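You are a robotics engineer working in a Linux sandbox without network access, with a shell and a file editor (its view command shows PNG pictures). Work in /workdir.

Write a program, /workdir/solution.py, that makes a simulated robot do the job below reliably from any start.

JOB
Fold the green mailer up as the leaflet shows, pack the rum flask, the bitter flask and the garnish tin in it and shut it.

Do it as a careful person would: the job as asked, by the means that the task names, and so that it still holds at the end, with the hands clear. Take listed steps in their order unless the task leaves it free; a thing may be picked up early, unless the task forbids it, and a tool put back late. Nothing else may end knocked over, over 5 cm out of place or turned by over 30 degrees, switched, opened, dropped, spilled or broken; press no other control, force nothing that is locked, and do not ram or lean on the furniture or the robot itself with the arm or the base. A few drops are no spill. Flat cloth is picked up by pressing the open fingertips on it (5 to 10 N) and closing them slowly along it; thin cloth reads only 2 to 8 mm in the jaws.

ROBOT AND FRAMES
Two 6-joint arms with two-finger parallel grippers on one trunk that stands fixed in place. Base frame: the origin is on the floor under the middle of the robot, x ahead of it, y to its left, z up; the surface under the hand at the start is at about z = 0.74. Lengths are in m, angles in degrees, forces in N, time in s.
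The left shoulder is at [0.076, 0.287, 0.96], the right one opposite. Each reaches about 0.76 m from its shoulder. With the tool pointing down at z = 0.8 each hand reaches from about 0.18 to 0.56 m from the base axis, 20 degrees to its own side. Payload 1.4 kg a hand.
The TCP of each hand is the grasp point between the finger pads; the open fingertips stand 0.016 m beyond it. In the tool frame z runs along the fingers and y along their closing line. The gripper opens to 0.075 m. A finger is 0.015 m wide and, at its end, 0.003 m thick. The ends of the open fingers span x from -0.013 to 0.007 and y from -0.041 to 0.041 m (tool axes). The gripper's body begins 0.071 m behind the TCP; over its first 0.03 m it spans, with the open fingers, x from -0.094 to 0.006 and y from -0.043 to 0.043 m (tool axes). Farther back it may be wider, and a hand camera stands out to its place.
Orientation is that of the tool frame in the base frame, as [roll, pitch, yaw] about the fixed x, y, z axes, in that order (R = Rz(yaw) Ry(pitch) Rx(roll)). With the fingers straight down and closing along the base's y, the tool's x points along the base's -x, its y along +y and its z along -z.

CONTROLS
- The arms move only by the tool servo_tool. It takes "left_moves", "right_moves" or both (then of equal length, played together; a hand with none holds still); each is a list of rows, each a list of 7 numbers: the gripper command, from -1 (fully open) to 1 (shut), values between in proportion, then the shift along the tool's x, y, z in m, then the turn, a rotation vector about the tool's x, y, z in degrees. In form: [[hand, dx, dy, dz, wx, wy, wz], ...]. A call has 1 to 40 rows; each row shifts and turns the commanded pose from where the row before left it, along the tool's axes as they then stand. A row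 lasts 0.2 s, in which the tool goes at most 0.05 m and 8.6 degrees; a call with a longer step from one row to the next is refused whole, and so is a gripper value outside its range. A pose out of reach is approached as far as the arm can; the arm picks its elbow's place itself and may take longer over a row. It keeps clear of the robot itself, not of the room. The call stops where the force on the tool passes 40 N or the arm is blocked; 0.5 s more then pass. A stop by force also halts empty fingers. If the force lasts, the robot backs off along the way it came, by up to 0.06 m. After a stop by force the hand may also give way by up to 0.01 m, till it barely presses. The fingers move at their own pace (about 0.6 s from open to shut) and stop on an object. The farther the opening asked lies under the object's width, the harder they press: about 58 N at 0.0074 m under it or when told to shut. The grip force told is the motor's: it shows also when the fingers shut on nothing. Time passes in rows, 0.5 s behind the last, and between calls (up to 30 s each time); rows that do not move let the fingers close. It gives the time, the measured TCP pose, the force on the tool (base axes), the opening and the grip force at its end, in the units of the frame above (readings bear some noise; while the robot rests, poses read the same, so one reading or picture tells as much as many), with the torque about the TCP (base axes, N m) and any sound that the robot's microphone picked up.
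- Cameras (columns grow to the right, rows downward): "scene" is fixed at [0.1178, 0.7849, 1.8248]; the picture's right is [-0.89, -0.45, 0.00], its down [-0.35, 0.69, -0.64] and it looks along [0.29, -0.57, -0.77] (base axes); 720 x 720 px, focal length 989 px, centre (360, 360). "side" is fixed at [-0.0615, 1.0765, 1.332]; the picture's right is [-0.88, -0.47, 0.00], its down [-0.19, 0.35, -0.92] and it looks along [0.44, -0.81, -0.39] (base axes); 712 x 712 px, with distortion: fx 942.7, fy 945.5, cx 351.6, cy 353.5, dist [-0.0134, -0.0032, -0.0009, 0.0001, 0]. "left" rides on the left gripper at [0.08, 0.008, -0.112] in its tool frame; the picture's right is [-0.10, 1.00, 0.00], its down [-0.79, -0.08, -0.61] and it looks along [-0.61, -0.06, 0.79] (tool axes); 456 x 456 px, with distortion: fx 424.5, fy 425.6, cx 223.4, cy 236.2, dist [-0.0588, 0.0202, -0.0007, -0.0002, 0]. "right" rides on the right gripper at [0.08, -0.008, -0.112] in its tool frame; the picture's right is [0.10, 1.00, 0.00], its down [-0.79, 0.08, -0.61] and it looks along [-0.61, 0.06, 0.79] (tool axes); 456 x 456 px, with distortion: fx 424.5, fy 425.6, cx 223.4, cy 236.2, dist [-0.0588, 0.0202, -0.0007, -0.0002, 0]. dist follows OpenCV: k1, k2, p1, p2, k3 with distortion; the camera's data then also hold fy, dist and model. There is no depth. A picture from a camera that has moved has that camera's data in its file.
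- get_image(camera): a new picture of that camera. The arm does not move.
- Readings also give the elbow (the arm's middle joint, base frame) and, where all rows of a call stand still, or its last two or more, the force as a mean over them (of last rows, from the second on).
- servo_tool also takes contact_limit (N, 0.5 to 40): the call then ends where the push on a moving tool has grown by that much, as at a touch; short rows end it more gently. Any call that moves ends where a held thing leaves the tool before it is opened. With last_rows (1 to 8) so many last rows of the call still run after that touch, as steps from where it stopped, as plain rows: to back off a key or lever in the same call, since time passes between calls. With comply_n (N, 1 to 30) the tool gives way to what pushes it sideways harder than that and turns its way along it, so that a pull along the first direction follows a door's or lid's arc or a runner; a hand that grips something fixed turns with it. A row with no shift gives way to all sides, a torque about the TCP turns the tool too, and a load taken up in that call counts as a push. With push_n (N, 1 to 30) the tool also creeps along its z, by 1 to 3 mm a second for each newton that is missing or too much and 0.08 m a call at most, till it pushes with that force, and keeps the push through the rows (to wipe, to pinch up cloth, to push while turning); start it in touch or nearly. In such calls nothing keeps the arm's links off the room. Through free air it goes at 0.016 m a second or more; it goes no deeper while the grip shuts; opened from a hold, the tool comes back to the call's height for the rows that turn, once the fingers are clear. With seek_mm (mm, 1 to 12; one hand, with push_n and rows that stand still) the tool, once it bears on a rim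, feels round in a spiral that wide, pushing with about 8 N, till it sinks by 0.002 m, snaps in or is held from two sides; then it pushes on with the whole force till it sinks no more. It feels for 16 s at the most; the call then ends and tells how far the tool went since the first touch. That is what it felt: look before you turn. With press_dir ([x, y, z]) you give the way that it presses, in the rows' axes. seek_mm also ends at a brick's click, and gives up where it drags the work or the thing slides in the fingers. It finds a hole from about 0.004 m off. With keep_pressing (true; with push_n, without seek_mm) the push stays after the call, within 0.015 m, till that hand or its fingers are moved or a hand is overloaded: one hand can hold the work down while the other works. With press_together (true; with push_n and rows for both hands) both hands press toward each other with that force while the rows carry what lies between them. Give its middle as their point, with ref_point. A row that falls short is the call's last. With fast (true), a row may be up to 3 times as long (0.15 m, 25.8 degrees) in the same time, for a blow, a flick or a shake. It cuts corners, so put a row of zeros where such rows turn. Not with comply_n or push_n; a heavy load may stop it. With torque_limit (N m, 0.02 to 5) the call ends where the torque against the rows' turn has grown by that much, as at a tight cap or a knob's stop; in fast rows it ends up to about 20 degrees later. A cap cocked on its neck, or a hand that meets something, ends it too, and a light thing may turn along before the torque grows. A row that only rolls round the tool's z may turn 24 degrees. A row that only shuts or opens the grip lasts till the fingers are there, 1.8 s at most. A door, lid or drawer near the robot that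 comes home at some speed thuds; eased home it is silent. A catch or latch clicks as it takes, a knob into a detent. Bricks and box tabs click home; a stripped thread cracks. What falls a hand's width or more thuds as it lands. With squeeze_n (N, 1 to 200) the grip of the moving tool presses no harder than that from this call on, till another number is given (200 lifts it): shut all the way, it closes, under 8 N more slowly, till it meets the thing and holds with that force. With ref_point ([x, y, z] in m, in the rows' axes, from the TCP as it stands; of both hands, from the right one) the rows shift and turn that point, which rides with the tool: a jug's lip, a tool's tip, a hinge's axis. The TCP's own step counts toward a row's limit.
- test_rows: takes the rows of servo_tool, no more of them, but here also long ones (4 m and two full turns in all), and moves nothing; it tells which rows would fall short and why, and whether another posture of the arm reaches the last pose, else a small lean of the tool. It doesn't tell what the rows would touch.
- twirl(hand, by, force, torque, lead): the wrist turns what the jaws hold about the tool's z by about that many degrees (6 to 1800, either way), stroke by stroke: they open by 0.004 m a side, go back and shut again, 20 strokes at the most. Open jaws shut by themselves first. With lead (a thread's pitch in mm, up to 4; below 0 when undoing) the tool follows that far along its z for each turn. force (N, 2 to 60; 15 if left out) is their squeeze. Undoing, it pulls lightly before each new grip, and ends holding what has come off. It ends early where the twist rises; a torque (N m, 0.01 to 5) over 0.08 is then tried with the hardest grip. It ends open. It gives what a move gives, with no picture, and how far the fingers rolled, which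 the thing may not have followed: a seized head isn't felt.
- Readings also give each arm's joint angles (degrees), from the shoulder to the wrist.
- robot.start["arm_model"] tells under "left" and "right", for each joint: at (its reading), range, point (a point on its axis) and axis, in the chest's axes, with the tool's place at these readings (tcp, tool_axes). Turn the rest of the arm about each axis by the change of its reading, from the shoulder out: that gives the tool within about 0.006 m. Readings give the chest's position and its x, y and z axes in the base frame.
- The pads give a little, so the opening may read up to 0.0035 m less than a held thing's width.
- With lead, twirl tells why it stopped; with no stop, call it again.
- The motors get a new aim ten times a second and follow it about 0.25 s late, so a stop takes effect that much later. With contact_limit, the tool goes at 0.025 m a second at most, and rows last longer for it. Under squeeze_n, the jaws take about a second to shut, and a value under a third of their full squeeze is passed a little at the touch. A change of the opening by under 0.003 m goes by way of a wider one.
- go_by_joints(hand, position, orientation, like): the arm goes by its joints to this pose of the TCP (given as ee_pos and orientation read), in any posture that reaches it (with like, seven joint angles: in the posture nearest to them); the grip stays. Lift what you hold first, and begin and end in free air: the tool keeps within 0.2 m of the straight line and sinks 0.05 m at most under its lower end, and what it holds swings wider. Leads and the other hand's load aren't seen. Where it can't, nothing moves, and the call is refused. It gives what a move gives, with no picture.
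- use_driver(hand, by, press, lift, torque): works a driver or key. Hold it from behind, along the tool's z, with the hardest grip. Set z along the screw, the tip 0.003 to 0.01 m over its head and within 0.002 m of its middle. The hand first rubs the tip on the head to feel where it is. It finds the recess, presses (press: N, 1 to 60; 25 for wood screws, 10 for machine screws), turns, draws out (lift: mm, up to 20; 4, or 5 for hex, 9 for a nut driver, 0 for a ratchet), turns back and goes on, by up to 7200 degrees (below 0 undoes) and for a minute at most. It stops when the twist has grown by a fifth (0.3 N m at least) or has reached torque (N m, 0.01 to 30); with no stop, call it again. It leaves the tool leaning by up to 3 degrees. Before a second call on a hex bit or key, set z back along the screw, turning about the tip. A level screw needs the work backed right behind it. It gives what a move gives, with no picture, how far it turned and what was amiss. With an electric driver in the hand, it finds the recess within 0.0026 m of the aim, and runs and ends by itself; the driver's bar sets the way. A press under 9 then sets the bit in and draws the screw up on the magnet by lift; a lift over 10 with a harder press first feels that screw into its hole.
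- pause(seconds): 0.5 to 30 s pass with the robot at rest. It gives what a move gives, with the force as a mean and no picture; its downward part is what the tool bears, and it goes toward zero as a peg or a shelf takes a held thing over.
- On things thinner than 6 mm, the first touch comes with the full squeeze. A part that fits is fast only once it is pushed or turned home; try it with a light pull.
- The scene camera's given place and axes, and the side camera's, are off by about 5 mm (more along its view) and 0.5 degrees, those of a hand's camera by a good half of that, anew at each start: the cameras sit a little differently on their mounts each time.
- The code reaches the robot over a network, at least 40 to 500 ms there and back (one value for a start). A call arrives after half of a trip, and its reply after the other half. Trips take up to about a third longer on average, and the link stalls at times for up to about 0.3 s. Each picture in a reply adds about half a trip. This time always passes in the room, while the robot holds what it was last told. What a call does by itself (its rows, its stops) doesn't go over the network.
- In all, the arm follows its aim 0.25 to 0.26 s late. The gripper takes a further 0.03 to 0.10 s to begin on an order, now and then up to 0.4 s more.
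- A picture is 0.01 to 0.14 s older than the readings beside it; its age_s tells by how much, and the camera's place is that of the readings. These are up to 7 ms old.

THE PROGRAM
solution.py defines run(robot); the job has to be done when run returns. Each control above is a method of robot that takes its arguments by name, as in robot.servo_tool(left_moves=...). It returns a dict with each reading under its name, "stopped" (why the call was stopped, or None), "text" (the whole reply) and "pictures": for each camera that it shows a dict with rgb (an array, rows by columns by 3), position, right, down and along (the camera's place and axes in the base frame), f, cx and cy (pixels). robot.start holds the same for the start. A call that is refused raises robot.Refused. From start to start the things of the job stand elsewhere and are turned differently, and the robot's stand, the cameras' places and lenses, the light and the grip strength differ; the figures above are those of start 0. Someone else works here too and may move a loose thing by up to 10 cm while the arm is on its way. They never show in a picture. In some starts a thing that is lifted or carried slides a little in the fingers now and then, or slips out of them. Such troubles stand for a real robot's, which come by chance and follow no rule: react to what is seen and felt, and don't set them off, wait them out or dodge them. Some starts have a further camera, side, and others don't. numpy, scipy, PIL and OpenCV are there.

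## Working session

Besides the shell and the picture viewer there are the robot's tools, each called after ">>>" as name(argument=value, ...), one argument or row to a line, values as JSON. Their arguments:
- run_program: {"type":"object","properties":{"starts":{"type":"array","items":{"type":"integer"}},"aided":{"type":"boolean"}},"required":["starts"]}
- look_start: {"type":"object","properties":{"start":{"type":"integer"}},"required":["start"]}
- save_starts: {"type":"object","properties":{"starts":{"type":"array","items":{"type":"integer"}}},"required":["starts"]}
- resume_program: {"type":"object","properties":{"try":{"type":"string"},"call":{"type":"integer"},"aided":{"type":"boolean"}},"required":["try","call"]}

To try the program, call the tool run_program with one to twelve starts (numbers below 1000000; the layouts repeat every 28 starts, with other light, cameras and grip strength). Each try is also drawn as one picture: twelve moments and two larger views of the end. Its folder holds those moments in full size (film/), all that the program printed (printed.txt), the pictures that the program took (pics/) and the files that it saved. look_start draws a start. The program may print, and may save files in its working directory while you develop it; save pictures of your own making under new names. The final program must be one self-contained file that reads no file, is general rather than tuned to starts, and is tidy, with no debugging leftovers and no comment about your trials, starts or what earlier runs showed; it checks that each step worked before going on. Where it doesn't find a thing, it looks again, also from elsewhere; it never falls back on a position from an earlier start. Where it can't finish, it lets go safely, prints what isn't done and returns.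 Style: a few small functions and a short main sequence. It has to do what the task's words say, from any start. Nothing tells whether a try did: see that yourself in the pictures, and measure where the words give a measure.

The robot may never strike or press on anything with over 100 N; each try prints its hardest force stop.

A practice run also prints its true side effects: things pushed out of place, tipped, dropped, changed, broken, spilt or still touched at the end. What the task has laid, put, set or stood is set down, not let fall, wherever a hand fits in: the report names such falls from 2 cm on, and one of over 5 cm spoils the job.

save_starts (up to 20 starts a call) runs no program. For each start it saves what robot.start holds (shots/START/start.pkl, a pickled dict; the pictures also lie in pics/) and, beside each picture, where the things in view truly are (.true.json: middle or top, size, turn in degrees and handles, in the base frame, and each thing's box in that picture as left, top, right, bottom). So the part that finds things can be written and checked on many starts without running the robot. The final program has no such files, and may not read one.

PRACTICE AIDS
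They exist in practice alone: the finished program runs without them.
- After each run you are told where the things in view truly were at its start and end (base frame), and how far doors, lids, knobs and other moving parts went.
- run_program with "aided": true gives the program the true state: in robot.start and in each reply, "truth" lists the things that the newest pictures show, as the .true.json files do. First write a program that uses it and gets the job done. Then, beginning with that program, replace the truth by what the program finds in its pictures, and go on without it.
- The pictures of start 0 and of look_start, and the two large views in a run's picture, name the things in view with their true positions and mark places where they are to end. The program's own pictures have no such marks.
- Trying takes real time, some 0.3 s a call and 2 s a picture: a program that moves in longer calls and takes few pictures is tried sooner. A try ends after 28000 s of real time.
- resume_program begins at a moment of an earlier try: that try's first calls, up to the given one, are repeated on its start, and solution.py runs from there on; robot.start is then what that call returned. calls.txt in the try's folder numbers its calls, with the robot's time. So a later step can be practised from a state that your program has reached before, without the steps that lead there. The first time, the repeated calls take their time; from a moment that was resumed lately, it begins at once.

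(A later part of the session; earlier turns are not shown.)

```bash
cd /workdir; for s in 145 155; do echo "--- $s"; sed -n '/== stage 8/,/== stage 9/p' runs/076_start$s/log.txt | tail -2 | head -1 | cut -c1-200;  sed -n '/== stage 9/,$p' runs/076_start$s/log.txt | cut -c1-165 | sed -n '7,28p'; done; for f in runs/07[06]_start*/log.txt; do echo $(echo $f | cut -c6-17) $(grep -c 'look roll_side' $f) $(grep 'CLICK' $f | grep -o '^#[0-9]* [a-z_]*:[0-9]*' | cut -d' ' -f2 | tr '\n' ' '); done
```

```text
--- 145
  look stand_back:157 v3 n530 sh0.95 err[-1.9 1.2 0.2] bk:87>86(1)/86 lid:-0>0(1)/0
#318 lift_side:180 r[190 -9 56]e[-1 1 1]F[-1 0 2]w0.2 router=42 rtop=1 rinner=1 box[2 3 0|0 0 1] 
#319 lift_side:181 r[240 -10 51]e[1 0 -1]F[-2 1 -4]w0.2 box[2 3 0|0 0 1] 
  look lift_side:183 v3 n310 sh0.86 err[-2.2 0.0 -0.2] bk:86>85(1)/86 lid:0>2(2)/0 router:48>42(1)/42 rtop:5>-4(2)/1
#323 roll_side:196 r[86 -9 105]e[7 1 -2]F[8 -4 1]w0.2 rfrE=90 router=90 rtop=14 rinner=12 
#324 roll_side:198 r[93 0 91]e[-4 0 3]F[-2 1 2]w61.5 rtop=37 
#325 roll_side:198 r[74 3 55]e[1 2 3]F[3 -1 5]w70.0 rtop=80 rinner=10 
#326 roll_side:198 r[75 4 21]e[-2 9 6]F[3 -1 4]w55.1 rwing=-1 rtop=93 rinner=40 
#327 roll_side:198 r[87 1 13]e[-2 9 5]F[4 -1 1]w30.0 rtop=95 rinner=65 
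#328 latch:210 r[97 0 16]e[2 7 -1]F[5 -1 -2]w8.5 rtop=70 rinner=110 box[3 0 0|0 0 0] 
#329 latch:211 r[98 -1 16]e[3 6 -1]F[4 -1 -2]w8.9 box[3 -1 0|0 0 -1] 
#330 latch:212 r[98 -2 14]e[3 5 6]F[2 0 8]w8.9 box[3 -1 0|0 0 -1] 
#331 latch:214 r[99 -2 14]e[4 5 6]F[-1 0 0]w29.8 box[3 -1 0|0 0 -1] 
#332 latch:210 r[98 -4 14]e[3 3 -3]F[4 -2 -2]w8.6 box[3 -1 0|0 0 -1] 
#333 latch:211 r[98 -4 14]e[3 3 -3]F[4 -1 -1]w9.1 box[3 -1 0|0 0 -1] 
#334 latch:212 r[98 -5 12]e[3 2 4]F[5 -2 5]w9.2 rtop=71 box[3 -1 0|0 0 -1] 
#335 latch:214 r[99 -5 12]e[4 2 4]F[-1 2 0]w30.1 rtop=70 box[3 -1 0|0 0 -1] 
#336 latch:216 r[96 -51 81]e[1 -1 -1]F[-8 4 -1]w30.1 box[3 -1 0|0 0 -1] 
#337 latch:217 r[97 -8 85]e[0 -2 0]F[-3 2 0]w0.2 box[3 -1 0|0 0 -1] 
#338 latch:218 r[95 -7 71]e[-1 -1 2]F[-2 1 1]w0.2 box[3 -1 0|0 0 -1] 
#339 latch:219 r[96 -8 66]e[0 -2 0]F[5 -4 16]w0.2 rinner=109 box[3 -1 0|0 0 -1] 
#340 latch:220 r[97 -4 89]e[1 2 -1]F[-6 4 -1]w0.2 box[3 -1 0|0 0 -1] 
#341 latch:221 r[166 -15 99]e[-1 1 -1]F[-4 3 0]w0.2 box[3 -1 0|0 0 -1] 
--- 155
  look stand_back:157 v3 n513 sh0.96 err[-0.2 0.6 0.1] bk:87>88(1)/88 lid:-1>-1(1)/-0
#275 lift_side:178 l[-44 -53 25]e[-2 1 -1]F[1 -2 15]w2.3 fr=87 louter=1 router=10 rtop=6 rinner=5 box[2 6 0|0 0 0] 
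#276 lift_side:180 r[190 -11 56]e[-1 -1 0]F[-2 2 0]w0.1 router=42 rtop=1 rinner=1 box[1 6 0|0 0 0] 
#277 lift_side:181 r[257 -12 51]e[-1 -1 -1]F[0 1 1]w0.1 box[2 6 0|0 0 0] 
#278 slide:191 l[-25 -53 25]e[-2 2 0]F[-2 1 14]w2.3 box[19 6 0|0 0 1] 
  look lift_side:183 v3 n290 sh0.78 err[-4.5 -0.5 0.1] bk:88>89(1)/88 lid:-1>-4(2)/-0 router:48>38(1)/41 rtop:5>5(4)/1
#282 roll_side:196 r[86 -10 105]e[6 0 -3]F[8 -4 1]w0.1 router=90 rtop=15 rinner=12 box[4 1 0|0 0 0] 
#283 roll_side:198 r[92 0 91]e[-4 0 2]F[-2 0 1]w62.1 rtop=37 box[4 1 0|0 0 0] 
#284 roll_side:198 r[73 3 55]e[0 2 2]F[3 -1 2]w70.5 rtop=81 rinner=10 box[4 1 0|0 0 0] 
#285 roll_side:198 r[75 -2 18]e[-3 2 2]F[7 -4 1]w55.6 rwing=-0 router=88 rtop=96 rinner=37 box[2 3 0|0 0 1] 
#286 roll_side:198 r[87 -5 10]e[-3 2 1]F[-7 5 0]w30.2 rinner=63 box[2 3 0|0 0 1] 
#287 latch:210 r[97 -9 12]e[2 -2 -5]F[6 -2 -4]w8.5 router=90 rtop=70 rinner=110 box[4 2 0|0 0 0] 
#288 latch:211 r[98 -9 12]e[3 -2 -5]F[5 -2 -6]w8.5 box[4 2 0|0 0 0] 
#289 latch:212 r[98 -9 10]e[3 -2 2]F[-5 3 2]w8.5 box[4 2 0|0 0 0] 
#290 latch:214 r[96 -8 9]e[1 -1 1]F[5 -2 0]w29.7 box[4 2 0|0 0 0] 
#291 latch:210 r[98 -9 11]e[3 -2 -6]F[-4 2 -3]w8.5 box[4 2 0|0 0 0] 
#292 latch:211 r[98 -10 12]e[3 -3 -5]F[6 -2 -2]w9.1 box[5 2 1|2 0 0] 
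#293 latch:212 r[98 -10 9]e[3 -3 1]F[-1 1 2]w9.1 box[5 2 0|0 0 0] 
#294 latch:214 r[96 -8 9]e[1 -1 1]F[3 -1 0]w30.1 rinner=109 box[4 2 0|0 0 0] 
#295 latch:216 r[95 -51 80]e[0 -1 -2]F[5 -3 -1]w30.1 box[4 2 0|0 0 0] 
#296 latch:217 r[96 -8 84]e[0 -2 -1]F[-4 2 -1]w0.2 box[4 2 0|0 0 0] 
#297 latch:218 r[95 -7 70]e[-1 -1 1]F[-3 1 1]w0.2 box[4 2 0|0 0 0] 
#298 latch:219 r[93 -8 64]e[-3 -2 -2]F[0 0 12]w0.2 box[4 2 0|0 0 0] 
070_start112 2 latch:213 latch:206
070_start115 2 latch:213 latch:206
070_start116 2 latch:213 latch:206
070_start119 0
070_start121 2 latch:213 latch:208
070_start122 2 latch:204 latch:204
070_start135 2 latch:213 latch:206
070_start19/ 2 latch:213 latch:213
070_start6/l 2 latch:213 latch:206
070_start8/l 2 latch:213 latch:206
076_start141 2 latch:219 latch:219
076_start142 2 latch:210 latch:212
076_start145 2
076_start147 2 latch:219 latch:212
076_start151 2 latch:219 latch:212
076_start152 2 latch:218 latch:212
076_start153 2 latch:219 latch:212
076_start154 2 latch:219 latch:212
076_start155 3
076_start157 2 latch:218 latch:212
076_start158 2 latch:219 latch:212
076_start161 2 latch:219 latch:212
```

```bash
cd /workdir; ls; ls dev; wc -l dev/*.py; cat solution.py; ls runs | tail -30
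```

```text
__pycache__
dev
dev_aided
mont.py
pics
runs
shots
solution.py
start0
viz.py
__pycache__
aid.py
arm0.py
arm1.py
build.py
cal0.py
cal1.py
cal10.py
cal2.py
cal3.py
cal4.py
cal5.py
cal6.py
cal7.py
cal8.py
cal9.py
chk.py
col.py
core.py
des.py
des2.py
des3.py
dry.py
exp.py
eyes.py
far.py
fit0.py
fold.py
goods.py
head.txt
hold.py
kin.py
lay.py
lay2.py
lk.py
main.py
model.py
pack.py
places.py
probe.py
rp.py
shape.py
srch.py
steps_aided.py
steps_old.py
t.py
t2.py
t3.py
vision.py
vt.py
   113 dev/aid.py
    54 dev/arm0.py
    36 dev/arm1.py
    15 dev/build.py
    26 dev/cal0.py
    33 dev/cal1.py
    26 dev/cal10.py
    19 dev/cal2.py
    40 dev/cal3.py
    29 dev/cal4.py
    24 dev/cal5.py
    18 dev/cal6.py
    17 dev/cal7.py
    21 dev/cal8.py
    42 dev/cal9.py
    45 dev/chk.py
    20 dev/col.py
   167 dev/core.py
    41 dev/des.py
    11 dev/des2.py
    17 dev/des3.py
    80 dev/dry.py
    37 dev/exp.py
   172 dev/eyes.py
    20 dev/far.py
    52 dev/fit0.py
   331 dev/fold.py
    57 dev/goods.py
   204 dev/hold.py
   114 dev/kin.py
    10 dev/lay.py
    18 dev/lay2.py
    21 dev/lk.py
    48 dev/main.py
    39 dev/model.py
   125 dev/pack.py
    18 dev/places.py
    15 dev/probe.py
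    17 dev/rp.py
    25 dev/shape.py
    56 dev/srch.py
   386 dev/steps_aided.py
   130 dev/steps_old.py
    18 dev/t.py
     9 dev/t2.py
    18 dev/t3.py
   147 dev/vision.py
    24 dev/vt.py
  3005 total
import sys; sys.path[:0]=['/workdir/dev','/workdir']
from aid import *
def run(robot):
    drive(robot)
069_start13
070_start112
070_start115
070_start116
070_start119
070_start121
070_start122
070_start135
070_start19
070_start6
070_start8
071_start121
072_start121
073_start121
074_start203
074_start219
075_start119
075_start203
076_start141
076_start142
076_start145
076_start147
076_start151
076_start152
076_start153
076_start154
076_start155
076_start157
076_start158
076_start161
```

```bash
cd /workdir; cat dev/fold.py
```

```text
from hold import *

CREASES = {"front": (frame((0, -0.0565, 0)), 62.9, 23), "flap": (frame((0, 0.2292, 0), rot(Z, 180)), 56.6, 19)}
SWEEP = {0: (-35, 50, 180), 30: (-30, 45, 180), 45: (-30, 45, 180), 75: (-15, 28, 180), 100: (-10, 25, 180)}
LID = {50: (68, -15, -90, 16), 70: (68, 10, -65, 12), 90: (60, 15, -60, 9), 110: (45, 15, -60, 5), 160: (45, 15, -60, 2)}
LID_FOOT = {76: (74, 20, -85, 9), 85: (75, 33, -63, 7), 95: (70, 25, -60, 7), 110: (55, 18, -60, 6), 125: LID[110], 160: LID[160]}
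EARS = {"back": {0: (50, 5, -83), 30: (50, 3, -95), 60: (50, -22, -116), 70: (50, -38, -124), 90: (36, -54, -124),
                 120: (33, -54, -122), 150: (12, -55, -113), 165: (10, -59, -125)},
        "front": {0: (22, -30, -135), 60: (22, -38, -135), 90: (40, -33, -128), 120: (50, -32, -125), 150: (52, -15, -98),
                  165: (46, -5, -95)}}
ROLL = ((118, 44, 30, 0), (125, 44, 30, 62), (150, 46, 30, 66), (178, 52, 30, 70), (200, 58, 24, 69), (225, 62, 16, 55),
        (240, 61, 10, 42), (250, 60, 5, 30))
WINGS = {1: {0: (58, -22, -33), 30: (62, -30, -45), 45: (62, -32, -48), 70: (55, -50, -60), 145: (55, -50, -60), 170: (55, -65, -60)},
         -1: {0: (-55, 10, -195), 30: (-70, -5, -165), 60: (-70, -20, -150), 105: (-65, -20, -165), 125: (-55, -27, -178),
              145: (-40, -40, -170), 165: (-30, -50, -170)}}
TUCK = ((75, 64, 2, 43, -5), (65, 76, 3, 40, 8), (56, 90, 4), (53, 105, 6), (50, 118, 8), (45, 121, 8), (40, 121, 8), (34, 121, 8),
        (27, 120, 7), (22, 117, 6), (18, 114, 6))


def ratchet(A, name):
    """Creases a flat panel: one finger pins beside its crease while the other levers its edge up."""
    crease, length, enough = CREASES[name]
    if name == "flap":
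        bring(A, BACK_PLACE)

    def astride(hold, z, lean, width=75, push=0):
        return hand_at(A.B @ crease, (hold.x, 6.5, z), (hold.side, lean, hold.camera), width, Y, (0, push / 5, -push))
    hold = max(HOLDS, key=lambda hold: comfort(hold, astride(hold, 0, -3), astride(hold, 0, 38, 60), astride(hold, 60, 0)))
    hand = hold.hand
    park(A, OTHER[hand])
    A.travel(hand, astride(hold, 60, 0))
    confirm(A, name)
    for dip in (3, 1) * 4:
        if A.folds[name] > enough:
            break
        A.go(hand, astride(hold, 10, -2))
        A.go(hand, astride(hold, 0, -2), step=5, settle=1)
        softness = 17 / (13 + max(4, A.last[hand + "_wrist_force"][2]))
        pressed = lambda width: astride(hold, CARD, -2 - dip * softness, width, 14 * softness)
        A.go(hand, pressed(75), step=8, settle=1)
        A.go(hand, *[closed(pressed(length + 7), w) for w in np.linspace(72, length - 5, 6)], settle=2, squeeze_n=10)
        width = A.width(hand)
        levering = lambda lean, push, opening=length - 18: closed(astride(hold, CARD, lean, width, push), opening)
        A.go(hand, levering(12, 10 + 8 * softness), levering(25, 18), levering(38, 18), settle=2)
        A.go(hand, levering(35, 10, 75), settle=2)
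        A.go(hand, astride(hold, 15, 10), astride(hold, 30, 0), settle=1)
        A.folds[name] += 7
        A.look(name)
    A.go(hand, astride(hold, 90, 0))
    return A.folds[name] > enough - 3


def raise_back(A):
    """The right hand pins the base while the left one, hooked under the flap, folds the back wall over."""
    def base(z, push):
        return hand_at(A.B, (0, 0, z), (-20, -40, 185), push=-Z * push)

    def behind(a, y=None, under=None):
        flap = np.clip(A.folds["flap"], 16, 24)
        y, under = y or np.interp(a, (0, 8), (294.5 - 0.95 * flap, 272)), under or np.interp(a, (0, 8), (4 - flap / 2, -4))
        return hand_at(A.B, on_panel("lid", {"back": a}, -30, y, under), between(SWEEP, a))
    bring(A, BACK_PLACE)
    A.travel("left", shifted(behind(0), A.B, (0, 35, 60)))
    A.travel("right", base(70, 0))
    confirm(A, "flap")
    pin(A, "right", base)
    A.go("left", shifted(behind(0), A.B, (0, 35, 0)))
    A.go("left", behind(0), step=10, settle=1)
    A.go("left", *[behind(a) for a in (8, 16, 24, 32, 40, 50, 60, 70, 80, 90, 103)], step=20, settle=2)
    A.folds.update(back=41)  #D
    A.go("left", *[behind(a) for a in (85, 70, 55, 40)], behind(40, 218, 6))
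    A.go("left", *[behind(a, 228 - a / 4, 3) for a in (55, 70, 85, 100, 112, 122)], step=20, settle=5)
    A.go("left", *[behind(a, 222, 3) for a in (100, 85, 70, 55)], behind(50, 250, 3), settle=1)
    A.folds.update(back=58, flap=5)
    unpin(A, "right")
    A.look("flap")
    top = on_panel("flap", A.folds, -30, 286)
    A.go("left", hand_at(A.B, top + (0, 35, -20), (-25, 15, 180)), hand_at(A.B, top + (0, 20, 25), (-30, 0, 180)))
    park(A, "right")
    A.go("left", hand_at(A.B, top + (0, -120, 25), (-30, 0, 180), 75))
    A.look("flap", "front")
    return A.folds["back"] > 48


def behind_lid(A, s, a, x=100, y=182, push=0, keys=LID):
    """The fingertips behind the point (x, y) of the lid or its wing, with the back wall at angle a."""
    *angles, under = between(keys, a) if s > 0 else (18, 5, -180, 7)
    lid = A.folds["lid"] - np.clip(A.folds["lid"], -3, 3)
    return at(A.B, s, on_panel("lid", {"back": a, "lid": lid}, x, y, under), angles, push=push)


def reach_behind_lid(A, s, a):
    outside = shifted(behind_lid(A, s, a), A.B, (65 * s, 0, 0))
    A.travel(HAND[s], backed(outside, 40))
    A.go(HAND[s], outside, behind_lid(A, s, a), step=20)


def overbend_back(A):
    """Presses the back wall far forward for a while, so that it stays upright by itself."""
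    def outer_wall(z, push):
        return at(A.B, -1, (155, 10, z), (33, -5, -90), push=push)
    release(A)
    bring(A, side_place(A, 1))
    park(A, *SIDE)
    confirm(A, "flap", "front")
    A.travel("left", shifted(outer_wall(60, 0), A.B, (-15, 0, 0)))
    pin(A, "left", outer_wall)
    reach_behind_lid(A, 1, min(A.folds["back"], 75) - 3)
    A.go("right", *[behind_lid(A, 1, a) for a in (70, 85, 100, 115, 126, 134, 115, 95, 78, 73)], step=15)
    A.folds["back"] = 76
    A.go("right", behind_lid(A, 1, 73, 105, 126, keys=LID_FOOT), step=12)
    A.go("right", *[behind_lid(A, 1, a, 72, 126, keys=LID_FOOT) for a in (74, 85, 95, 110, 125, 136)], step=12)
    A.go("right", *[behind_lid(A, 1, a, 72, 126, push) for a, push in ((143, 6), (150, 13), (154, 22))], step=6, settle=5)
    A.robot.pause(seconds=12)
    A.folds.update({"back": 86, "left back ear": -30, "right back ear": -30})
    A.go("right", *[behind_lid(A, 1, a, 72, 126) for a in (150, 140, 125, 110, 95, 80, 75)], step=15)
    A.go("right", shifted(A.spot["right"], A.B, (110, 5, 10)))
    unpin(A, "left")
    park(A, *SIDE)
    A.look("flap", "front", "left back ear", "right back ear")
    return A.folds["back"] > 75


def fold_ear(A, s, wall):
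    """Sweeps an ear inward and well past square, so that it springs back to about a right angle."""
    hand, ear, outward = HAND[s], NAME[s] + wall + " ear", 1 if wall == "back" else -1

    def behind(a, off=0):
        tip = on_panel(ear, {wall: A.folds[wall], ear: a}, s * np.interp(a, (40, 90), (131, 137)), outward * 83, 4 + off)
        return hand_at(A.B, tip, mirrored(s, between(EARS[wall], a)))
    if A.folds["back"] < 68 and not overbend_back(A):
        return False
    steady(A, side_place(A, s), -s, 10)
    first = min(A.folds[ear], 0) - 4
    outside = shifted(behind(first, 10), A.B, (20 * s, 5 + 5 * outward, 0))
    A.travel(hand, raised(outside, 60))
    A.go(hand, outside, behind(first, 10), step=20)
    A.go(hand, *[behind(a) for a in (first / 2, 0, 20, 40, 60, 70, 80, 90, 105, 120, 135, 150, 166)], step=10, settle=8)
    A.folds[ear] = 90
    A.go(hand, *[behind(a) for a in (150, 135, 120, 100, 90, 80, 70)], behind(68, 4), step=15)
    A.go(hand, shifted(A.spot[hand], A.B, (25 * s, 0, 60)))
    park(A, hand)
    A.look(ear)
    return A.folds[ear] > 60 and A.folds["back"] > 68


def stand_back(A, s):
    """Nudges the back wall upright again, which draws its ear down to the base."""
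    hand = HAND[s]
    steady(A, side_place(A, s), -s, 10)
    reach_behind_lid(A, s, min(A.folds["back"], 84) - 6)
    A.go(hand, behind_lid(A, s, 89), step=6, settle=2)
    A.folds["back"] = 87
    A.go(hand, behind_lid(A, s, 78), step=10)
    A.go(hand, shifted(A.spot[hand], A.B, (85 * s, 0, 0)))
    park(A, hand)
    A.look()
    return A.folds["back"] > 82


def under_wall(A, s, a):
    """The fingertips under the end of the outer wall of side s, as it stands at that angle."""
    return at(A.B, s, on_panel("right outer", {"right outer": a}, 206, min(a / 3 - 20, -10)), (55 - a / 4, -15 - a * 0.15, -90))


def lift_side(A, s):
    """Tips the mailer to get a finger under an outer wall, farther off the goods if need be, and creases that wall."""
    hand, holder, outer = HAND[s], HAND[-s], NAME[s] + "outer"
    beside = lambda x, z, lean=55: at(A.B, s, (x, -20, z), (lean, -15, -90))
    steady(A, side_place(A, s), -s, 10)
    aside = 1000 * max(0, min(goods_edge(A, A.B[0, 3] + 0.08) + 0.355, 0.335) - A.B[1, 3]) * (s > 0)
    slide(A, -aside)
    held, (edge, deg) = A.spot[holder], (230, 6) if s > 0 else (100, 7)
    A.travel(hand, beside(250, 70, 50))
    A.go(hand, beside(243, 12))
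    A.go(holder, Spot(held.pose, 0), Spot(A.B @ about((-s * edge, 0, 0), Y, -s * deg) @ inv(A.B) @ held.pose, 0), step=8, settle=1)
    A.go(hand, beside(208, 10), step=15)
    A.go(holder, Spot(held.pose, 0), held, step=8, settle=1)
    A.folds.update({outer: 48, NAME[s] + "top": 5, NAME[s] + "inner": 4})
    A.go(hand, *[under_wall(A, s, a) for a in (12, 20, 30, 45, 60, 75, 90, 100, 80, 60, 45, 30)], step=15)
    A.go(hand, shifted(under_wall(A, s, 28), A.B, X * s * (45 + aside)))
    slide(A, aside)
    A.look(outer, NAME[s] + "top")
    return A.folds[outer] > 32


def roll_side(A, s):
    """Stands an outer wall up, rolls its top and inner wall over the ears and latches them."""
    hand, walls = HAND[s], [NAME[s] + part for part in ("outer", "top", "inner")]

    def finger(a, r, lean, width):
        return at(A.B, s, (95 + r * np.cos(np.radians(a)), -8, 66 + r * np.sin(np.radians(a))), (lean, -30, -90), width, -X)
    if not lift_side(A, s):
        return False
    A.folds.update(dict.fromkeys(walls, 90))
    A.go(hand, *[under_wall(A, s, a) for a in (28, 45, 60, 75, 90, 100)], step=15)
    for pair in zip(ROLL[::2], ROLL[1::2]):
        A.go(hand, *[finger(*key) for key in pair], step=8, settle=2)
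    clicked = latch(A, s)
    park(A, hand)
    A.look(*walls)
    return clicked and A.folds[walls[0]] > 75


def latch(A, s):
    """Squeezes the double wall, drags it down and presses on its top; tells whether its tabs clicked."""
    hand, clicks = HAND[s], A.clicks
    astride = lambda z: at(A.B, s, (95, -7, z), (0, -30, -90))
    for _ in range(2):
        A.go(hand, astride(17), step=4, settle=4, squeeze_n=200)
        A.jaws(hand, 0, squeeze_n=7)
        A.go(hand, astride(8), step=2, settle=2)
        ridge = s * A.tip(hand, A.B)[0] - 2
        A.jaws(hand, 30)
    on_top = lambda z, push=0: at(A.B, s, (ridge, -6, z), (0, -33, -135), push=push)
    A.go(hand, backed(A.spot[hand], 85), squeeze_n=200)
    A.go(hand, on_top(85), settle=2)
    A.go(hand, on_top(69), step=5, settle=1)
    A.go(hand, on_top(66, 12), step=8, settle=2)
    A.go(hand, on_top(90))
    A.go(hand, shifted(A.spot[hand], A.B, (70 * s, -10, 10)))
    return A.clicks > clicks


def astride_flap(A, s, x, lean, a, out=0, width=0, bent=0):
    """The hand of side s astride the tuck flap at angle a, `out` mm from a hold on it, and tilted forward by `bent`."""
    folds, (sine, _, cosine) = {**A.folds, "flap": a}, rot(Y, lean) @ Z
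    tip = on_panel("flap", folds, x + out * sine, 251 + out * cosine)
    return at(A.B, s, tip, (lean, 90 - folds["back"] - folds["lid"] - a - bent, 0), width)


def take_flap(A, s, x, lean):
    """Pinches the tuck flap with the hand of side s, which also keeps the lid where it stands."""
    release(A)
    bring(A, LAST_PLACE)
    park(A, *SIDE)
    confirm(A, "flap")
    hand, a = HAND[s], A.folds["flap"]
    bent = max(0, 30 - a) * (s > 0)
    near_flap = lambda out: astride_flap(A, s, x, lean, a, out, 56, bent)
    A.travel(hand, shifted(near_flap(62), A.B, (40 * s, -20, 0)))
    A.go(hand, near_flap(55), near_flap(0), step=15, settle=1)
    A.go(hand, astride_flap(A, s, x, lean, a + bent), step=3, settle=4, squeeze_n=200)
    if not 1.2 < A.width(hand) < 5:
        raise Bump("the tuck flap is not between the fingers")
    A.folds["flap"] += bent


def leave_flap(A, hand):
    A.jaws(hand, 56)
    A.go(hand, raised(backed(A.spot[hand], 50), 15))
    park(A, hand)


def fold_wing(A, s):
    """Sweeps a wing of the lid inward and well past square, while the other hand holds the lid."""
    hand, wing = HAND[s], NAME[s] + "wing"

    def behind(a, off=0):
        return hand_at(A.B, on_panel(wing, {**A.folds, wing: a}, s * 128, 178, 4 + off), between(WINGS[s], a))
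    take_flap(A, -s, 45, 45)
    outside = shifted(behind(-10, 8), A.B, (45 * s, 0, 0))
    A.travel(hand, shifted(outside, A.B, (20 * s, -40, 20)))
    A.go(hand, outside, behind(-10, 8), step=20)
    A.go(hand, *[behind(a) for a in (*range(0, 151, 15), 162, 172)], step=10, settle=4)
    A.folds[wing] = 92
    A.go(hand, *[behind(a) for a in (150, 130, 110, 90, 75)], step=15)
    A.go(hand, shifted(A.spot[hand], A.B, (50 * s, -10, 10)))
    park(A, hand)
    leave_flap(A, HAND[-s])
    A.look(wing, "flap")
    return A.folds[wing] > 78


def crease_flap(A):
    """Holds the tuck flap folded forward for a while."""
    take_flap(A, -1, 0, 15)
    A.go("left", *[astride_flap(A, -1, 0, 15, a) for a in np.linspace(A.folds["flap"], 95, 9)], turn=5, settle=1)
    A.robot.pause(seconds=6)
    A.folds["flap"] = 52
    A.go("left", *[astride_flap(A, -1, 0, 15, a) for a in (80, 65, 52)])
    leave_flap(A, "left")
    A.look("flap")
    return A.folds["flap"] > 38


def on_lid(A, ajar, y, off=0, push=0):
    """The open left hand on the lid, its rear fingertip y mm from the hinge."""
    tip = on_panel("lid", {"back": 90, "lid": 90 - ajar}, 0, 119.5 + y, 2 + off)
    return hand_at(A.B, tip, (0, 0, 180), 72, Y, -Z * push)


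def tuck(A):
    """Leads the lid down between the fingers and steers its flap in behind the front wall, making up for the arm's give."""
    def on_flap(ajar, flap, push=0, y=37, most=20, off=0, lag=0):
        lean = min(ajar - np.degrees(np.arcsin(y * np.sin(np.radians(flap)) / 56)), most)
        tip = on_panel("flap", {"back": 90, "lid": 90 - ajar, "flap": flap}, 0, 229.2 + y, 1.5 + off)
        return hand_at(A.B, tip - Y * lag, (0, lean, 180), 58, -Y, (0, 0.4 * push, -push))
    ajar, lag = 180 - A.folds["back"] - A.folds["lid"], 0
    first = lambda off: on_flap(ajar, A.folds["flap"], 0, 44, -15, off)
    A.travel("left", shifted(first(35), A.B, (-90, -20, 0)))
    A.go("left", first(30), first(3), step=15)
    for key in [key for key in TUCK if key[0] < max(ajar, 60)]:
        A.go("left", on_flap(*key, lag=lag), step=6, turn=4, settle=1)
        miss = A.tip("left", A.B) - 1000 * apply(inv(A.B) @ on_flap(*key).pose, TIP)
        A.folds.update(back=90, lid=(90 - key[0]) / 2, flap=60)
        if norm(miss) > 13:
            raise Bump("the lid does not come down")
        lag += 0.8 * miss[1]
    A.go("left", on_lid(A, 17, 45, 0, 8), step=4, turn=4, settle=1)
    A.go("left", on_lid(A, 8, 47, 0, 12), step=4, settle=2)
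    A.folds.update(lid=75, flap=97)
    A.go("left", on_lid(A, 8, 47, 10), on_lid(A, 8, 88, 15), step=12, settle=1)


def shut(A):
    """Tucks the flap in, unless it is in already, and holds the lid down for a while."""
    park(A, "right")
    confirm(A, "flap")
    if A.folds["lid"] < 58:
        tuck(A)
    else:
        A.travel("left", on_lid(A, 30, 88, 40))
        A.go("left", on_lid(A, 30, 88, 5), step=12)
    A.go("left", *[on_lid(A, ajar, 88, 0, 4) for ajar in (8, 4, 0)], on_lid(A, 0, 88, 0, 6), step=6, settle=2)
    A.robot.pause(seconds=8)
    A.folds.update(lid=88, flap=90)
    A.go("left", on_lid(A, 0, 88, 25), on_lid(A, 0, 88, 60), step=12)
    park(A, "left")
    A.look("front", "flap")
    return A.folds["back"] + A.folds["lid"] > 174 and A.folds["flap"] > 78
```

```bash
cd /workdir; cat dev/core.py dev/hold.py dev/main.py
```

```text
import re
from collections import namedtuple
from contextlib import suppress
from itertools import product
import numpy as np
from model import *
TIP = np.array([0.002, 0, 0.016])
OTHER = {"left": "right", "right": "left"}
FINGER = np.array([(x, y, z) for z, xs, ys in ((18, (-7, 8), (-1, 6)), (-46, (-91, 8), (-1, 23)), (-66, (-91, 8), (-1, 23)))
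                   for x in xs for y in ys])
HAND_PARTS = [((-96, 9), (-62, 62), (-62, -80)), ((-78, -10), (-34, 34), (-75, -200)), ((-14, 100), (-24, 24), (-102, -138))]
LINKS = {1: ((-45, 45), (-50, 50), (-40, 300)), 2: ((-45, 285), (-50, 50), (-40, 100)), 3: ((-35, 95), (-42, 42), (-110, 35))}


def hand_parts(T, width):
    """The corners of convex pieces that enclose a hand at T."""
    pieces = [(FINGER + Y * width / 2) * (1, s, 1) for s in (1, -1)] + [list(product(*box)) for box in HAND_PARTS]
    return [apply(T, np.array(corners) / 1000) for corners in pieces]


def arm_parts(hand, T, width):
    links = chain(hand, joints(hand, T))
    return hand_parts(T, width) + [apply(links[i], np.array(list(product(*box))) / 1000) for i, box in LINKS.items()]


def lowest(T):
    return np.vstack(hand_parts(T, 40))[:, 2].min()


def clearance(T, points):
    """Millimetres between the hand at T and the nearest of the points."""
    hull = np.sort(HAND_PARTS + [((-10, 8), (-45, 45), (-20, 18)), ((-91, 8), (-60, 60), (-66, -20))])
    p = apply(inv(T), points)[:, None] * 1000
    return norm(np.maximum(np.maximum(hull[..., 0] - p, p - hull[..., 1]), 0), axis=2).min()


def room(hand, *spots):
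    """The least that is left to a joint's limit (degrees), to the trunk or to the table (mm) at these spots."""
    body = np.vstack([part for spot in spots for part in hand_parts(spot.pose, 0)[2:]])
    return min(1000 * np.maximum(body[:, 0] - 0.16, body[:, 2] - 0.853).min(), 1000 * (body[:, 2].min() - TABLE),
               *(margin(hand, spot.pose) for spot in spots))


def attitude(right, back, camera):
    """A hand that points down with its camera toward that bearing, then leans to the box's right and back."""
    return rot(X, -back) @ rot(Y, right) @ rot(Z, camera) @ np.diag([1.0, -1, -1])


Spot = namedtuple("Spot", "pose width load", defaults=(np.zeros(6),))
STIFFNESS = np.array([260, 320, 260, 23, 14, 12.0])


def hand_at(B, tip, angles, width=0.0, finger=None, push=(0, 0, 0)):
    """The hand with its fingertips, or the one toward `finger`, at tip (mm, box frame B), pushing so many N."""
    R = attitude(*angles)
    side = 0 if finger is None else np.sign(R[:, 1] @ finger)
    arm = R @ (TIP + Y * side * width / 2000)
    load = np.r_[B[:3, :3] @ push, B[:3, :3] @ np.cross(arm, push)]
    return Spot(B @ frame(np.asarray(tip) / 1000 - arm, R), width, load)


def on_panel(name, folds, x, y, under=0.0):
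    """Where the flat blank's point (x, y) lies at these folds; `under` mm off the middle, to its underside."""
    return apply(panel_frames(folds)[name], (x, y, -under))


def eased(hand, T, slack=2.0):
    """Pose T, tilted about the fingertips by as little as it takes to bring it within the arm's reach."""
    tip = apply(T, TIP)
    turns = [frame(tip, rot(k * a, 1.5)) @ frame(-tip) for a in (X, Y, Z) for k in (1, -1)]
    for _ in range(25):
        if margin(hand, T) >= slack:
            break
        T = max((turn @ T for turn in turns), key=lambda U: margin(hand, U))
    return T


class Trouble(Exception):
    """A step cannot be done."""


class Bump(Trouble):
    """A move ended early: the hand met something or lost what it held."""


class Arms:
    """Both arms: keeps the commanded poses and corrects them by the measured errors of the arms' roots and joints."""

    def __init__(self, robot):
        self.robot, self.last, self.clicks = robot, robot.start, 0
        self.root, self.offsets = {h: np.eye(4) for h in SIDE}, {h: np.zeros(6) for h in SIDE}
        self.aim = {h: self.reading(h) for h in SIDE}
        self.spot = {h: Spot(self.aim[h], 0) for h in SIDE}
        self.grip = {h: min(75.0, self.width(h)) if self.last[h + "_finger_force"] < 5 else 0.0 for h in SIDE}

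    def reading(self, hand):
        R = Rotation.from_euler("xyz", self.last[hand + "_orientation"], degrees=True).as_matrix()
        return frame(self.last[hand + "_ee_pos"], R)

    def width(self, hand):
        return self.last[hand + "_gripper_width"] * 1000

    def to_aim(self, hand, T, load=np.zeros(6)):
        T = eased(hand, inv(self.root[hand]) @ T)
        if margin(hand, T) < 0:
            raise Trouble("the %s arm cannot reach %s" % (hand, T[:3, 3].round(2)))
        q = joints(hand, T)
        give = np.degrees(jacobian(hand, q, T[:3, 3]).T @ load / STIFFNESS)
        return eased(hand, forward(hand, q - self.offsets[hand] - flex(hand, q) + give), 0.5)

    def from_aim(self, hand, T):
        q = joints(hand, T)
        return self.root[hand] @ forward(hand, q + self.offsets[hand] + flex(hand, q))

    def pose(self, hand):
        return self.from_aim(hand, self.reading(hand))

    def tip(self, hand, B):
        return apply(np.linalg.inv(B) @ self.pose(hand), TIP) * 1000

    def rows_to(self, hand, spot, step, turn):
        """The rows of a straight move to the spot: at most step mm and turn degrees each, less where the arm would sway."""
        T, R = self.to_aim(hand, spot.pose, spot.load), self.aim[hand][:3, :3]
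        d, w = T[:3, 3] - self.aim[hand][:3, 3], turn_of(R.T @ T[:3, :3])
        bent, more = sorted(joints(hand, U)[2] for U in (T, self.aim[hand]))
        n, rows = 1 + int(max(norm(d) * 1000 / step, norm(w) / turn, (more - bent) * (58 - bent) / 55)), []
        for opening in np.linspace(self.grip[hand], spot.width, n + 1)[1:]:
            rows.append([float(v) for v in (np.clip(1 - opening / 37.5, -1, 1), *(R.T @ d / n), *(w / n))])
            R = R @ Rotation.from_rotvec(w / n, degrees=True).as_matrix()
        self.aim[hand], self.grip[hand], self.spot[hand] = T, spot.width, spot
        return rows

    def take_stock(self, *hands):
        """Sets the commanded poses, which are unknown after a move that fell short, to where the hands are."""
        for hand in hands:
            self.aim[hand], told = self.reading(hand), self.last
            with suppress(self.robot.Refused):
                self.last = self.robot.go_by_joints(hand=hand, position=told[hand + "_ee_pos"],
                                                    orientation=told[hand + "_orientation"], like=told[hand + "_joint angles"])

    def go(self, hand, *spots, step=30, turn=8.0, settle=0, **options):
        """Takes the hand through the spots and rests for `settle` rows. Card may slide in fingers that are not shut."""
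        shut, other = self.grip[hand] == 0 and not any(spot.width for spot in spots), OTHER[hand]
        rows = [(k, row) for k, spot in enumerate(spots) for row in self.rows_to(hand, spot, step, turn)]
        rows += [(len(spots) - 1, rows[-1][1][:1] + [0.0] * 6)] * settle
        goal, short = self.aim[hand], False
        for i in range(0, len(rows), 40):
            self.last = self.robot.servo_tool(**{hand + "_moves": [row for _, row in rows[i:i + 40]]}, **options)
            self.clicks += self.last["text"].count("click")
            short, stopped = short or "short by" in self.last["text"], self.last["stopped"]
            if stopped:
                self.take_stock(*SIDE)
                if shut or "left the tool" not in stopped:
                    raise Bump(stopped)
                if self.spot[other].load.any():
                    self.go(other, self.spot[other], step=8)
                number = re.search(r"row (\d+)", stopped)
                k = rows[min(i + int(number[1]) - 1, len(rows) - 1) if number else i][0]
                self.grip[hand] = spots[k].width
                return self.go(hand, *spots[k:], step=step, turn=turn, settle=settle, **options)
        if short:
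            self.take_stock(hand)
            if norm(gap(goal, self.aim[hand])[3:]) > 10:
                raise Bump("an arm fell short of its aim")

    def jaws(self, hand, width, rows=3, **options):
        self.go(hand, self.spot[hand]._replace(width=width), settle=rows, **options)
from eyes import *

BACK_PLACE = frame((0.42, 0.21, TABLE))
LAST_PLACE = frame((0.38, 0.16, TABLE), rot(Z, -60))
HAND, NAME = {-1: "left", 1: "right"}, {-1: "left ", 1: "right "}
Hold = namedtuple("Hold", "hand x side camera")
HOLDS = [Hold(hand, x, lean * np.cos(np.radians(camera)), camera)
         for hand, x, lean, camera in product(SIDE, (-35, 35), range(-20, 31, 10), (180, 0))]


def goods_edge(A, x):
    """How far to the left the goods reach on the near side of x."""
    outline = corners(((-23, 23), (-44, 0, 44), (0,)))
    return max([-1] + [p[1] for name, I in A.goods.items() for p in apply(middle(name, I), outline) if p[0] < x])


def side_place(A, s):
    """Where side s is worked on: as near to that side's arm as the goods leave room for the flat walls."""
    place = (0.4, np.clip(goods_edge(A, 0.56) + 0.29, 0.21, 0.255)) if s > 0 else (0.41, 0.16)
    return frame((*place, TABLE), rot(Z, -90))


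def mirrored(s, angles):
    """Hand angles given for the box's right side, for side s."""
    right, back, camera = angles
    return (right, back, camera) if s > 0 else (-right, back, -180 - camera)


def at(B, s, tip, angles, width=0.0, finger=None, push=0):
    """hand_at for side s (1: right, -1: left), given as for the right side, pushing down so many N."""
    m = np.array([s, 1, 1])
    return hand_at(B, m * tip, mirrored(s, angles), width, None if finger is None else m * finger, -Z * push)


def backed(spot, mm):
    """The hand drawn back along its fingers."""
    return Spot(spot.pose @ frame(-Z * mm / 1000), spot.width)


def shifted(spot, B, mm):
    return Spot(frame(B[:3, :3] @ mm / 1000) @ spot.pose, spot.width)


def raised(spot, mm):
    return shifted(spot, np.eye(4), Z * mm)


def closed(spot, width=0):
    return spot._replace(width=width)


def between(keys, t):
    """The row of keys {t: values} at t."""
    ts = sorted(keys)
    return np.array([np.interp(t, ts, column) for column in np.array([keys[k] for k in ts], float).T])


def about(point, axis, deg):
    p = np.asarray(point) / 1000
    return frame(p, rot(axis, deg)) @ frame(-p)


def comfort(hold, *spots):
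    return min(10, room(hold.hand, *spots)) - abs(hold.side) / 10 - 3 * (hold.hand == "right")


def confirm(A, *loose):
    """Looks again before a hand goes in; a mailer that lies elsewhere now calls for a new approach."""
    before = A.B
    A.look(*loose)
    if not near(before, A.B):
        raise Bump("the mailer has moved")


def near(B, goal, mm=12):
    return (abs(gap(B, goal)) < (4, 4, 4, mm, mm, mm)).all()


def nip(B, hold, fold, depth, spare=0, push=0):
    """The hand astride the front wall at that fold: its edge on the outer finger, the inner fingertip on its face."""
    width = (depth * np.cos(np.radians(fold)) + CARD) / np.sin(np.radians(fold))
    edge = on_panel("front", {"front": fold}, hold.x, -119.4, CARD / 2)
    return hand_at(B, edge - (0, spare / 2, depth), (hold.side, 0, hold.camera), min(75, width + spare), -Y, -Z * push)


def bite(fold):
    return min(26, 63 * np.sin(np.radians(fold)) - 4)


def upright(B, hold, depth=22, push=0):
    tip = on_panel("front", {"front": 88}, hold.x, depth - 119.4)
    return hand_at(B, tip, (hold.side, -2, hold.camera), push=-Z * push)


def pinch(A, hold, force):
    """Takes the creased front wall between the fingers, stands it up and presses the base on the table with it."""
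    hand, fold = hold.hand, A.folds["front"]
    A.travel(hand, raised(nip(A.B, hold, fold, bite(fold), 22), 55))
    confirm(A, "front")
    fold = min(A.folds["front"], 88)
    astride = lambda a, spare, push=0: nip(A.B, hold, a, bite(fold), spare, push)
    A.go(hand, raised(astride(fold, 22), 30))
    A.go(hand, astride(fold, 22), step=12, settle=1)
    A.go(hand, *[astride(fold, spare) for spare in (15, 8, 2)], settle=1, squeeze_n=24)
    if fold < 56:
        A.go(hand, *[astride(a, -1, 8) for a in np.arange(fold, 58, 2)], step=4)
    way = [astride(a, -1, 8) for a in np.arange(max(fold, 60), 85, 4)]
    A.go(hand, *way, closed(astride(88, -1, 8)), step=4, settle=4, squeeze_n=200)
    if not 1.2 < A.width(hand) < 5:
        raise Bump("the front wall is not between the fingers")
    A.hold, A.folds["front"] = hold, 88
    for _ in range(4):
        z = A.tip(hand, A.B)[2]
        A.go(hand, upright(A.B, hold, 64.3 - z, 14), step=8, settle=1)
        if A.tip(hand, A.B)[2] > z - 3:
            break
    A.go(hand, upright(A.B, hold, 64.3 - z, force), step=8)
    A.look()


def release(A):
    """Opens any hand that holds the front wall, giving way as the wall springs back."""
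    if not A.hold:
        return
    x, _, z = A.tip(A.hold.hand, A.B)
    hold, depth, rest = A.hold._replace(x=x), max(8, 64 - z), 85 if A.folds["right outer"] > 45 else 48
    way = [nip(A.B, hold, a, depth, 1) for a in np.arange(88, rest, -8)]
    A.go(hold.hand, *way, nip(A.B, hold, rest, depth, 24), step=8, settle=2)
    A.go(hold.hand, raised(A.spot[hold.hand], 65))
    A.hold, A.folds["front"] = None, rest
    A.look("front")


def route(A, goal):
    """Places that take the mailer to the goal in a bow that keeps it off the robot, the goods and the far side."""
    outline, turn = rims(np.eye(4), A.folds)[0][::4], gap(A.B, goal)[2]
    goods = np.array([I[:2, 3] for I in A.goods.values()] + [(0, 0)])

    def trespass(way):
        points = np.vstack([apply(B, outline) for B in way])[:, :2]
        deep = np.c_[0.18 - points[:, 0], points[:, 0] - 0.68, 0.09 - norm(points[:, None] - goods, axis=2)]
        return (np.maximum(deep, 0) ** 2).sum() + 0.02 * (np.diff([B[:2, 3] for B in way], axis=0) ** 2).sum()
    return min(([frame(A.B[:3, 3] + (goal - A.B)[:3, 3] * t + np.r_[bow, 0] * np.sin(np.pi * t), rot(Z, turn * t) @ A.B[:3, :3])
                 for t in np.linspace(0, 1, 13)] for bow in product((-0.09, -0.06, -0.03, 0, 0.03, 0.06), (0, 0.04, 0.08))),
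               key=trespass)


def leg(hold, way):
    """As much of the way as that hold's arm can go, with room to let go of the wall."""
    for i, B in enumerate(way):
        if room(hold.hand, upright(B, hold), nip(B, hold, 40, 22, 24), raised(upright(B, hold), 50)) < 2.5:
            return way[:i]
    return way


def bring(A, goal):
    """Slides the mailer to the goal by its front wall, with a new hold wherever an arm's reach ends."""
    recoil = 13 if A.folds["back"] < 15 else 5 * (A.folds["right outer"] < 45)
    aim = goal @ frame(-Y * recoil / 1000)
    for slack in (12, 12, 12, 14, 16, 18, 20):
        if near(A.B, goal, slack):
            return
        if not A.hold:
            way = route(A, aim)
            hold = max(HOLDS, key=lambda hold: (len(leg(hold, way)), comfort(hold, *[upright(B, hold) for B in way[::4]])))
            park(A, OTHER[hold.hand])
            pinch(A, hold, 3)
        hand, way = A.hold.hand, leg(A.hold, route(A, aim)) or [A.B]
        park(A, OTHER[hand])
        grasp, A.B = inv(A.B) @ A.pose(hand), way[-1]
        A.go(hand, *[raised(Spot(B @ grasp, 0), 4) for B in way], Spot(A.B @ grasp, 0), step=15, turn=6, settle=1)
        release(A)
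    raise Trouble("the mailer cannot be brought into reach")


def steady(A, place, s, force):
    """Has the mailer at that place, held down on the table by its front wall with the hand of side s."""
    bring(A, place)
    hold = Hold(HAND[s], 45 * s, 30 * s, 90 * s - 90)
    if A.hold != hold:
        release(A)
        park(A, *SIDE)
        pinch(A, hold, force)


def slide(A, mm):
    """Slides the held mailer to its right, and holds it down again."""
    if mm:
        hand, held = A.hold.hand, A.spot[A.hold.hand]
        goal = shifted(held, A.B, X * mm)._replace(load=held.load)
        A.go(hand, raised(held, 4), raised(goal, 4), goal, step=12, settle=1)
        A.B = A.B @ frame(X * mm / 1000)


def pin(A, hand, spot):
    """Presses the shut fingertips on the card; spot(z, push) gives the hand's place."""
    A.go(hand, spot(14, 0))
    A.go(hand, spot(0, 0), step=5, settle=1)
    A.go(hand, spot(CARD, 20), step=8, settle=1)


def unpin(A, hand):
    A.go(hand, raised(A.spot[hand], 0), step=10)
    A.go(hand, raised(A.spot[hand], 45))
from pack import *

JOBS = [("measure the arms against the flat mailer", calibrate), ("find the goods", locate, GOODS),
        ("crease the front wall", ratchet, "front"), ("crease the tuck flap", ratchet, "flap"),
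        ("raise the back wall", raise_back), ("stand the back wall up", overbend_back)]
for side in (1, -1):
    JOBS += [("fold the %sback ear in" % NAME[side], fold_ear, side, "back"),
             ("fold the %sfront ear in" % NAME[side], fold_ear, side, "front"),
             ("straighten the back wall", stand_back, side), ("roll the %swall" % NAME[side], roll_side, side)]
JOBS += [("pack the goods", pack), ("fold the right wing", fold_wing, 1), ("fold the left wing", fold_wing, -1),
         ("fold the tuck flap", crease_flap), ("shut the lid", shut)]


def get_clear(A):
    """Lets go of everything and draws both hands back from the work."""
    A.hold = None
    for hand in SIDE:
        here = Spot(A.pose(hand), min(75, A.width(hand) + 20))
        with suppress(Trouble):
            A.go(hand, here, settle=3, squeeze_n=200)
            A.go(hand, backed(here, 50), raised(backed(here, 50), 40), step=15)


def persist(A, job, step, *args):
    """Repeats a step till it reports success; after a mishap the hands first get clear."""
    for _ in range(5):
        try:
            if step(A, *args):
                return
        except Bump as bump:
            print("While trying to %s: %s." % (job, bump))
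            get_clear(A)
            park(A, *SIDE)
            A.look(*[name for name in ("front", "back", "lid", "flap") if A.folds[name]])
    raise Trouble("could not " + job)


def run(robot):
    A, jobs = Bench(robot), list(JOBS)
    try:
        while jobs:
            persist(A, *jobs[0])
            del jobs[0]
    except (Trouble, robot.Refused) as trouble:
        get_clear(A)
        print("Stopped: %s. Not done: %s." % (trouble, "; ".join(job[0] for job in jobs)))
    else:
        print("The mailer is folded, packed and shut.")
```

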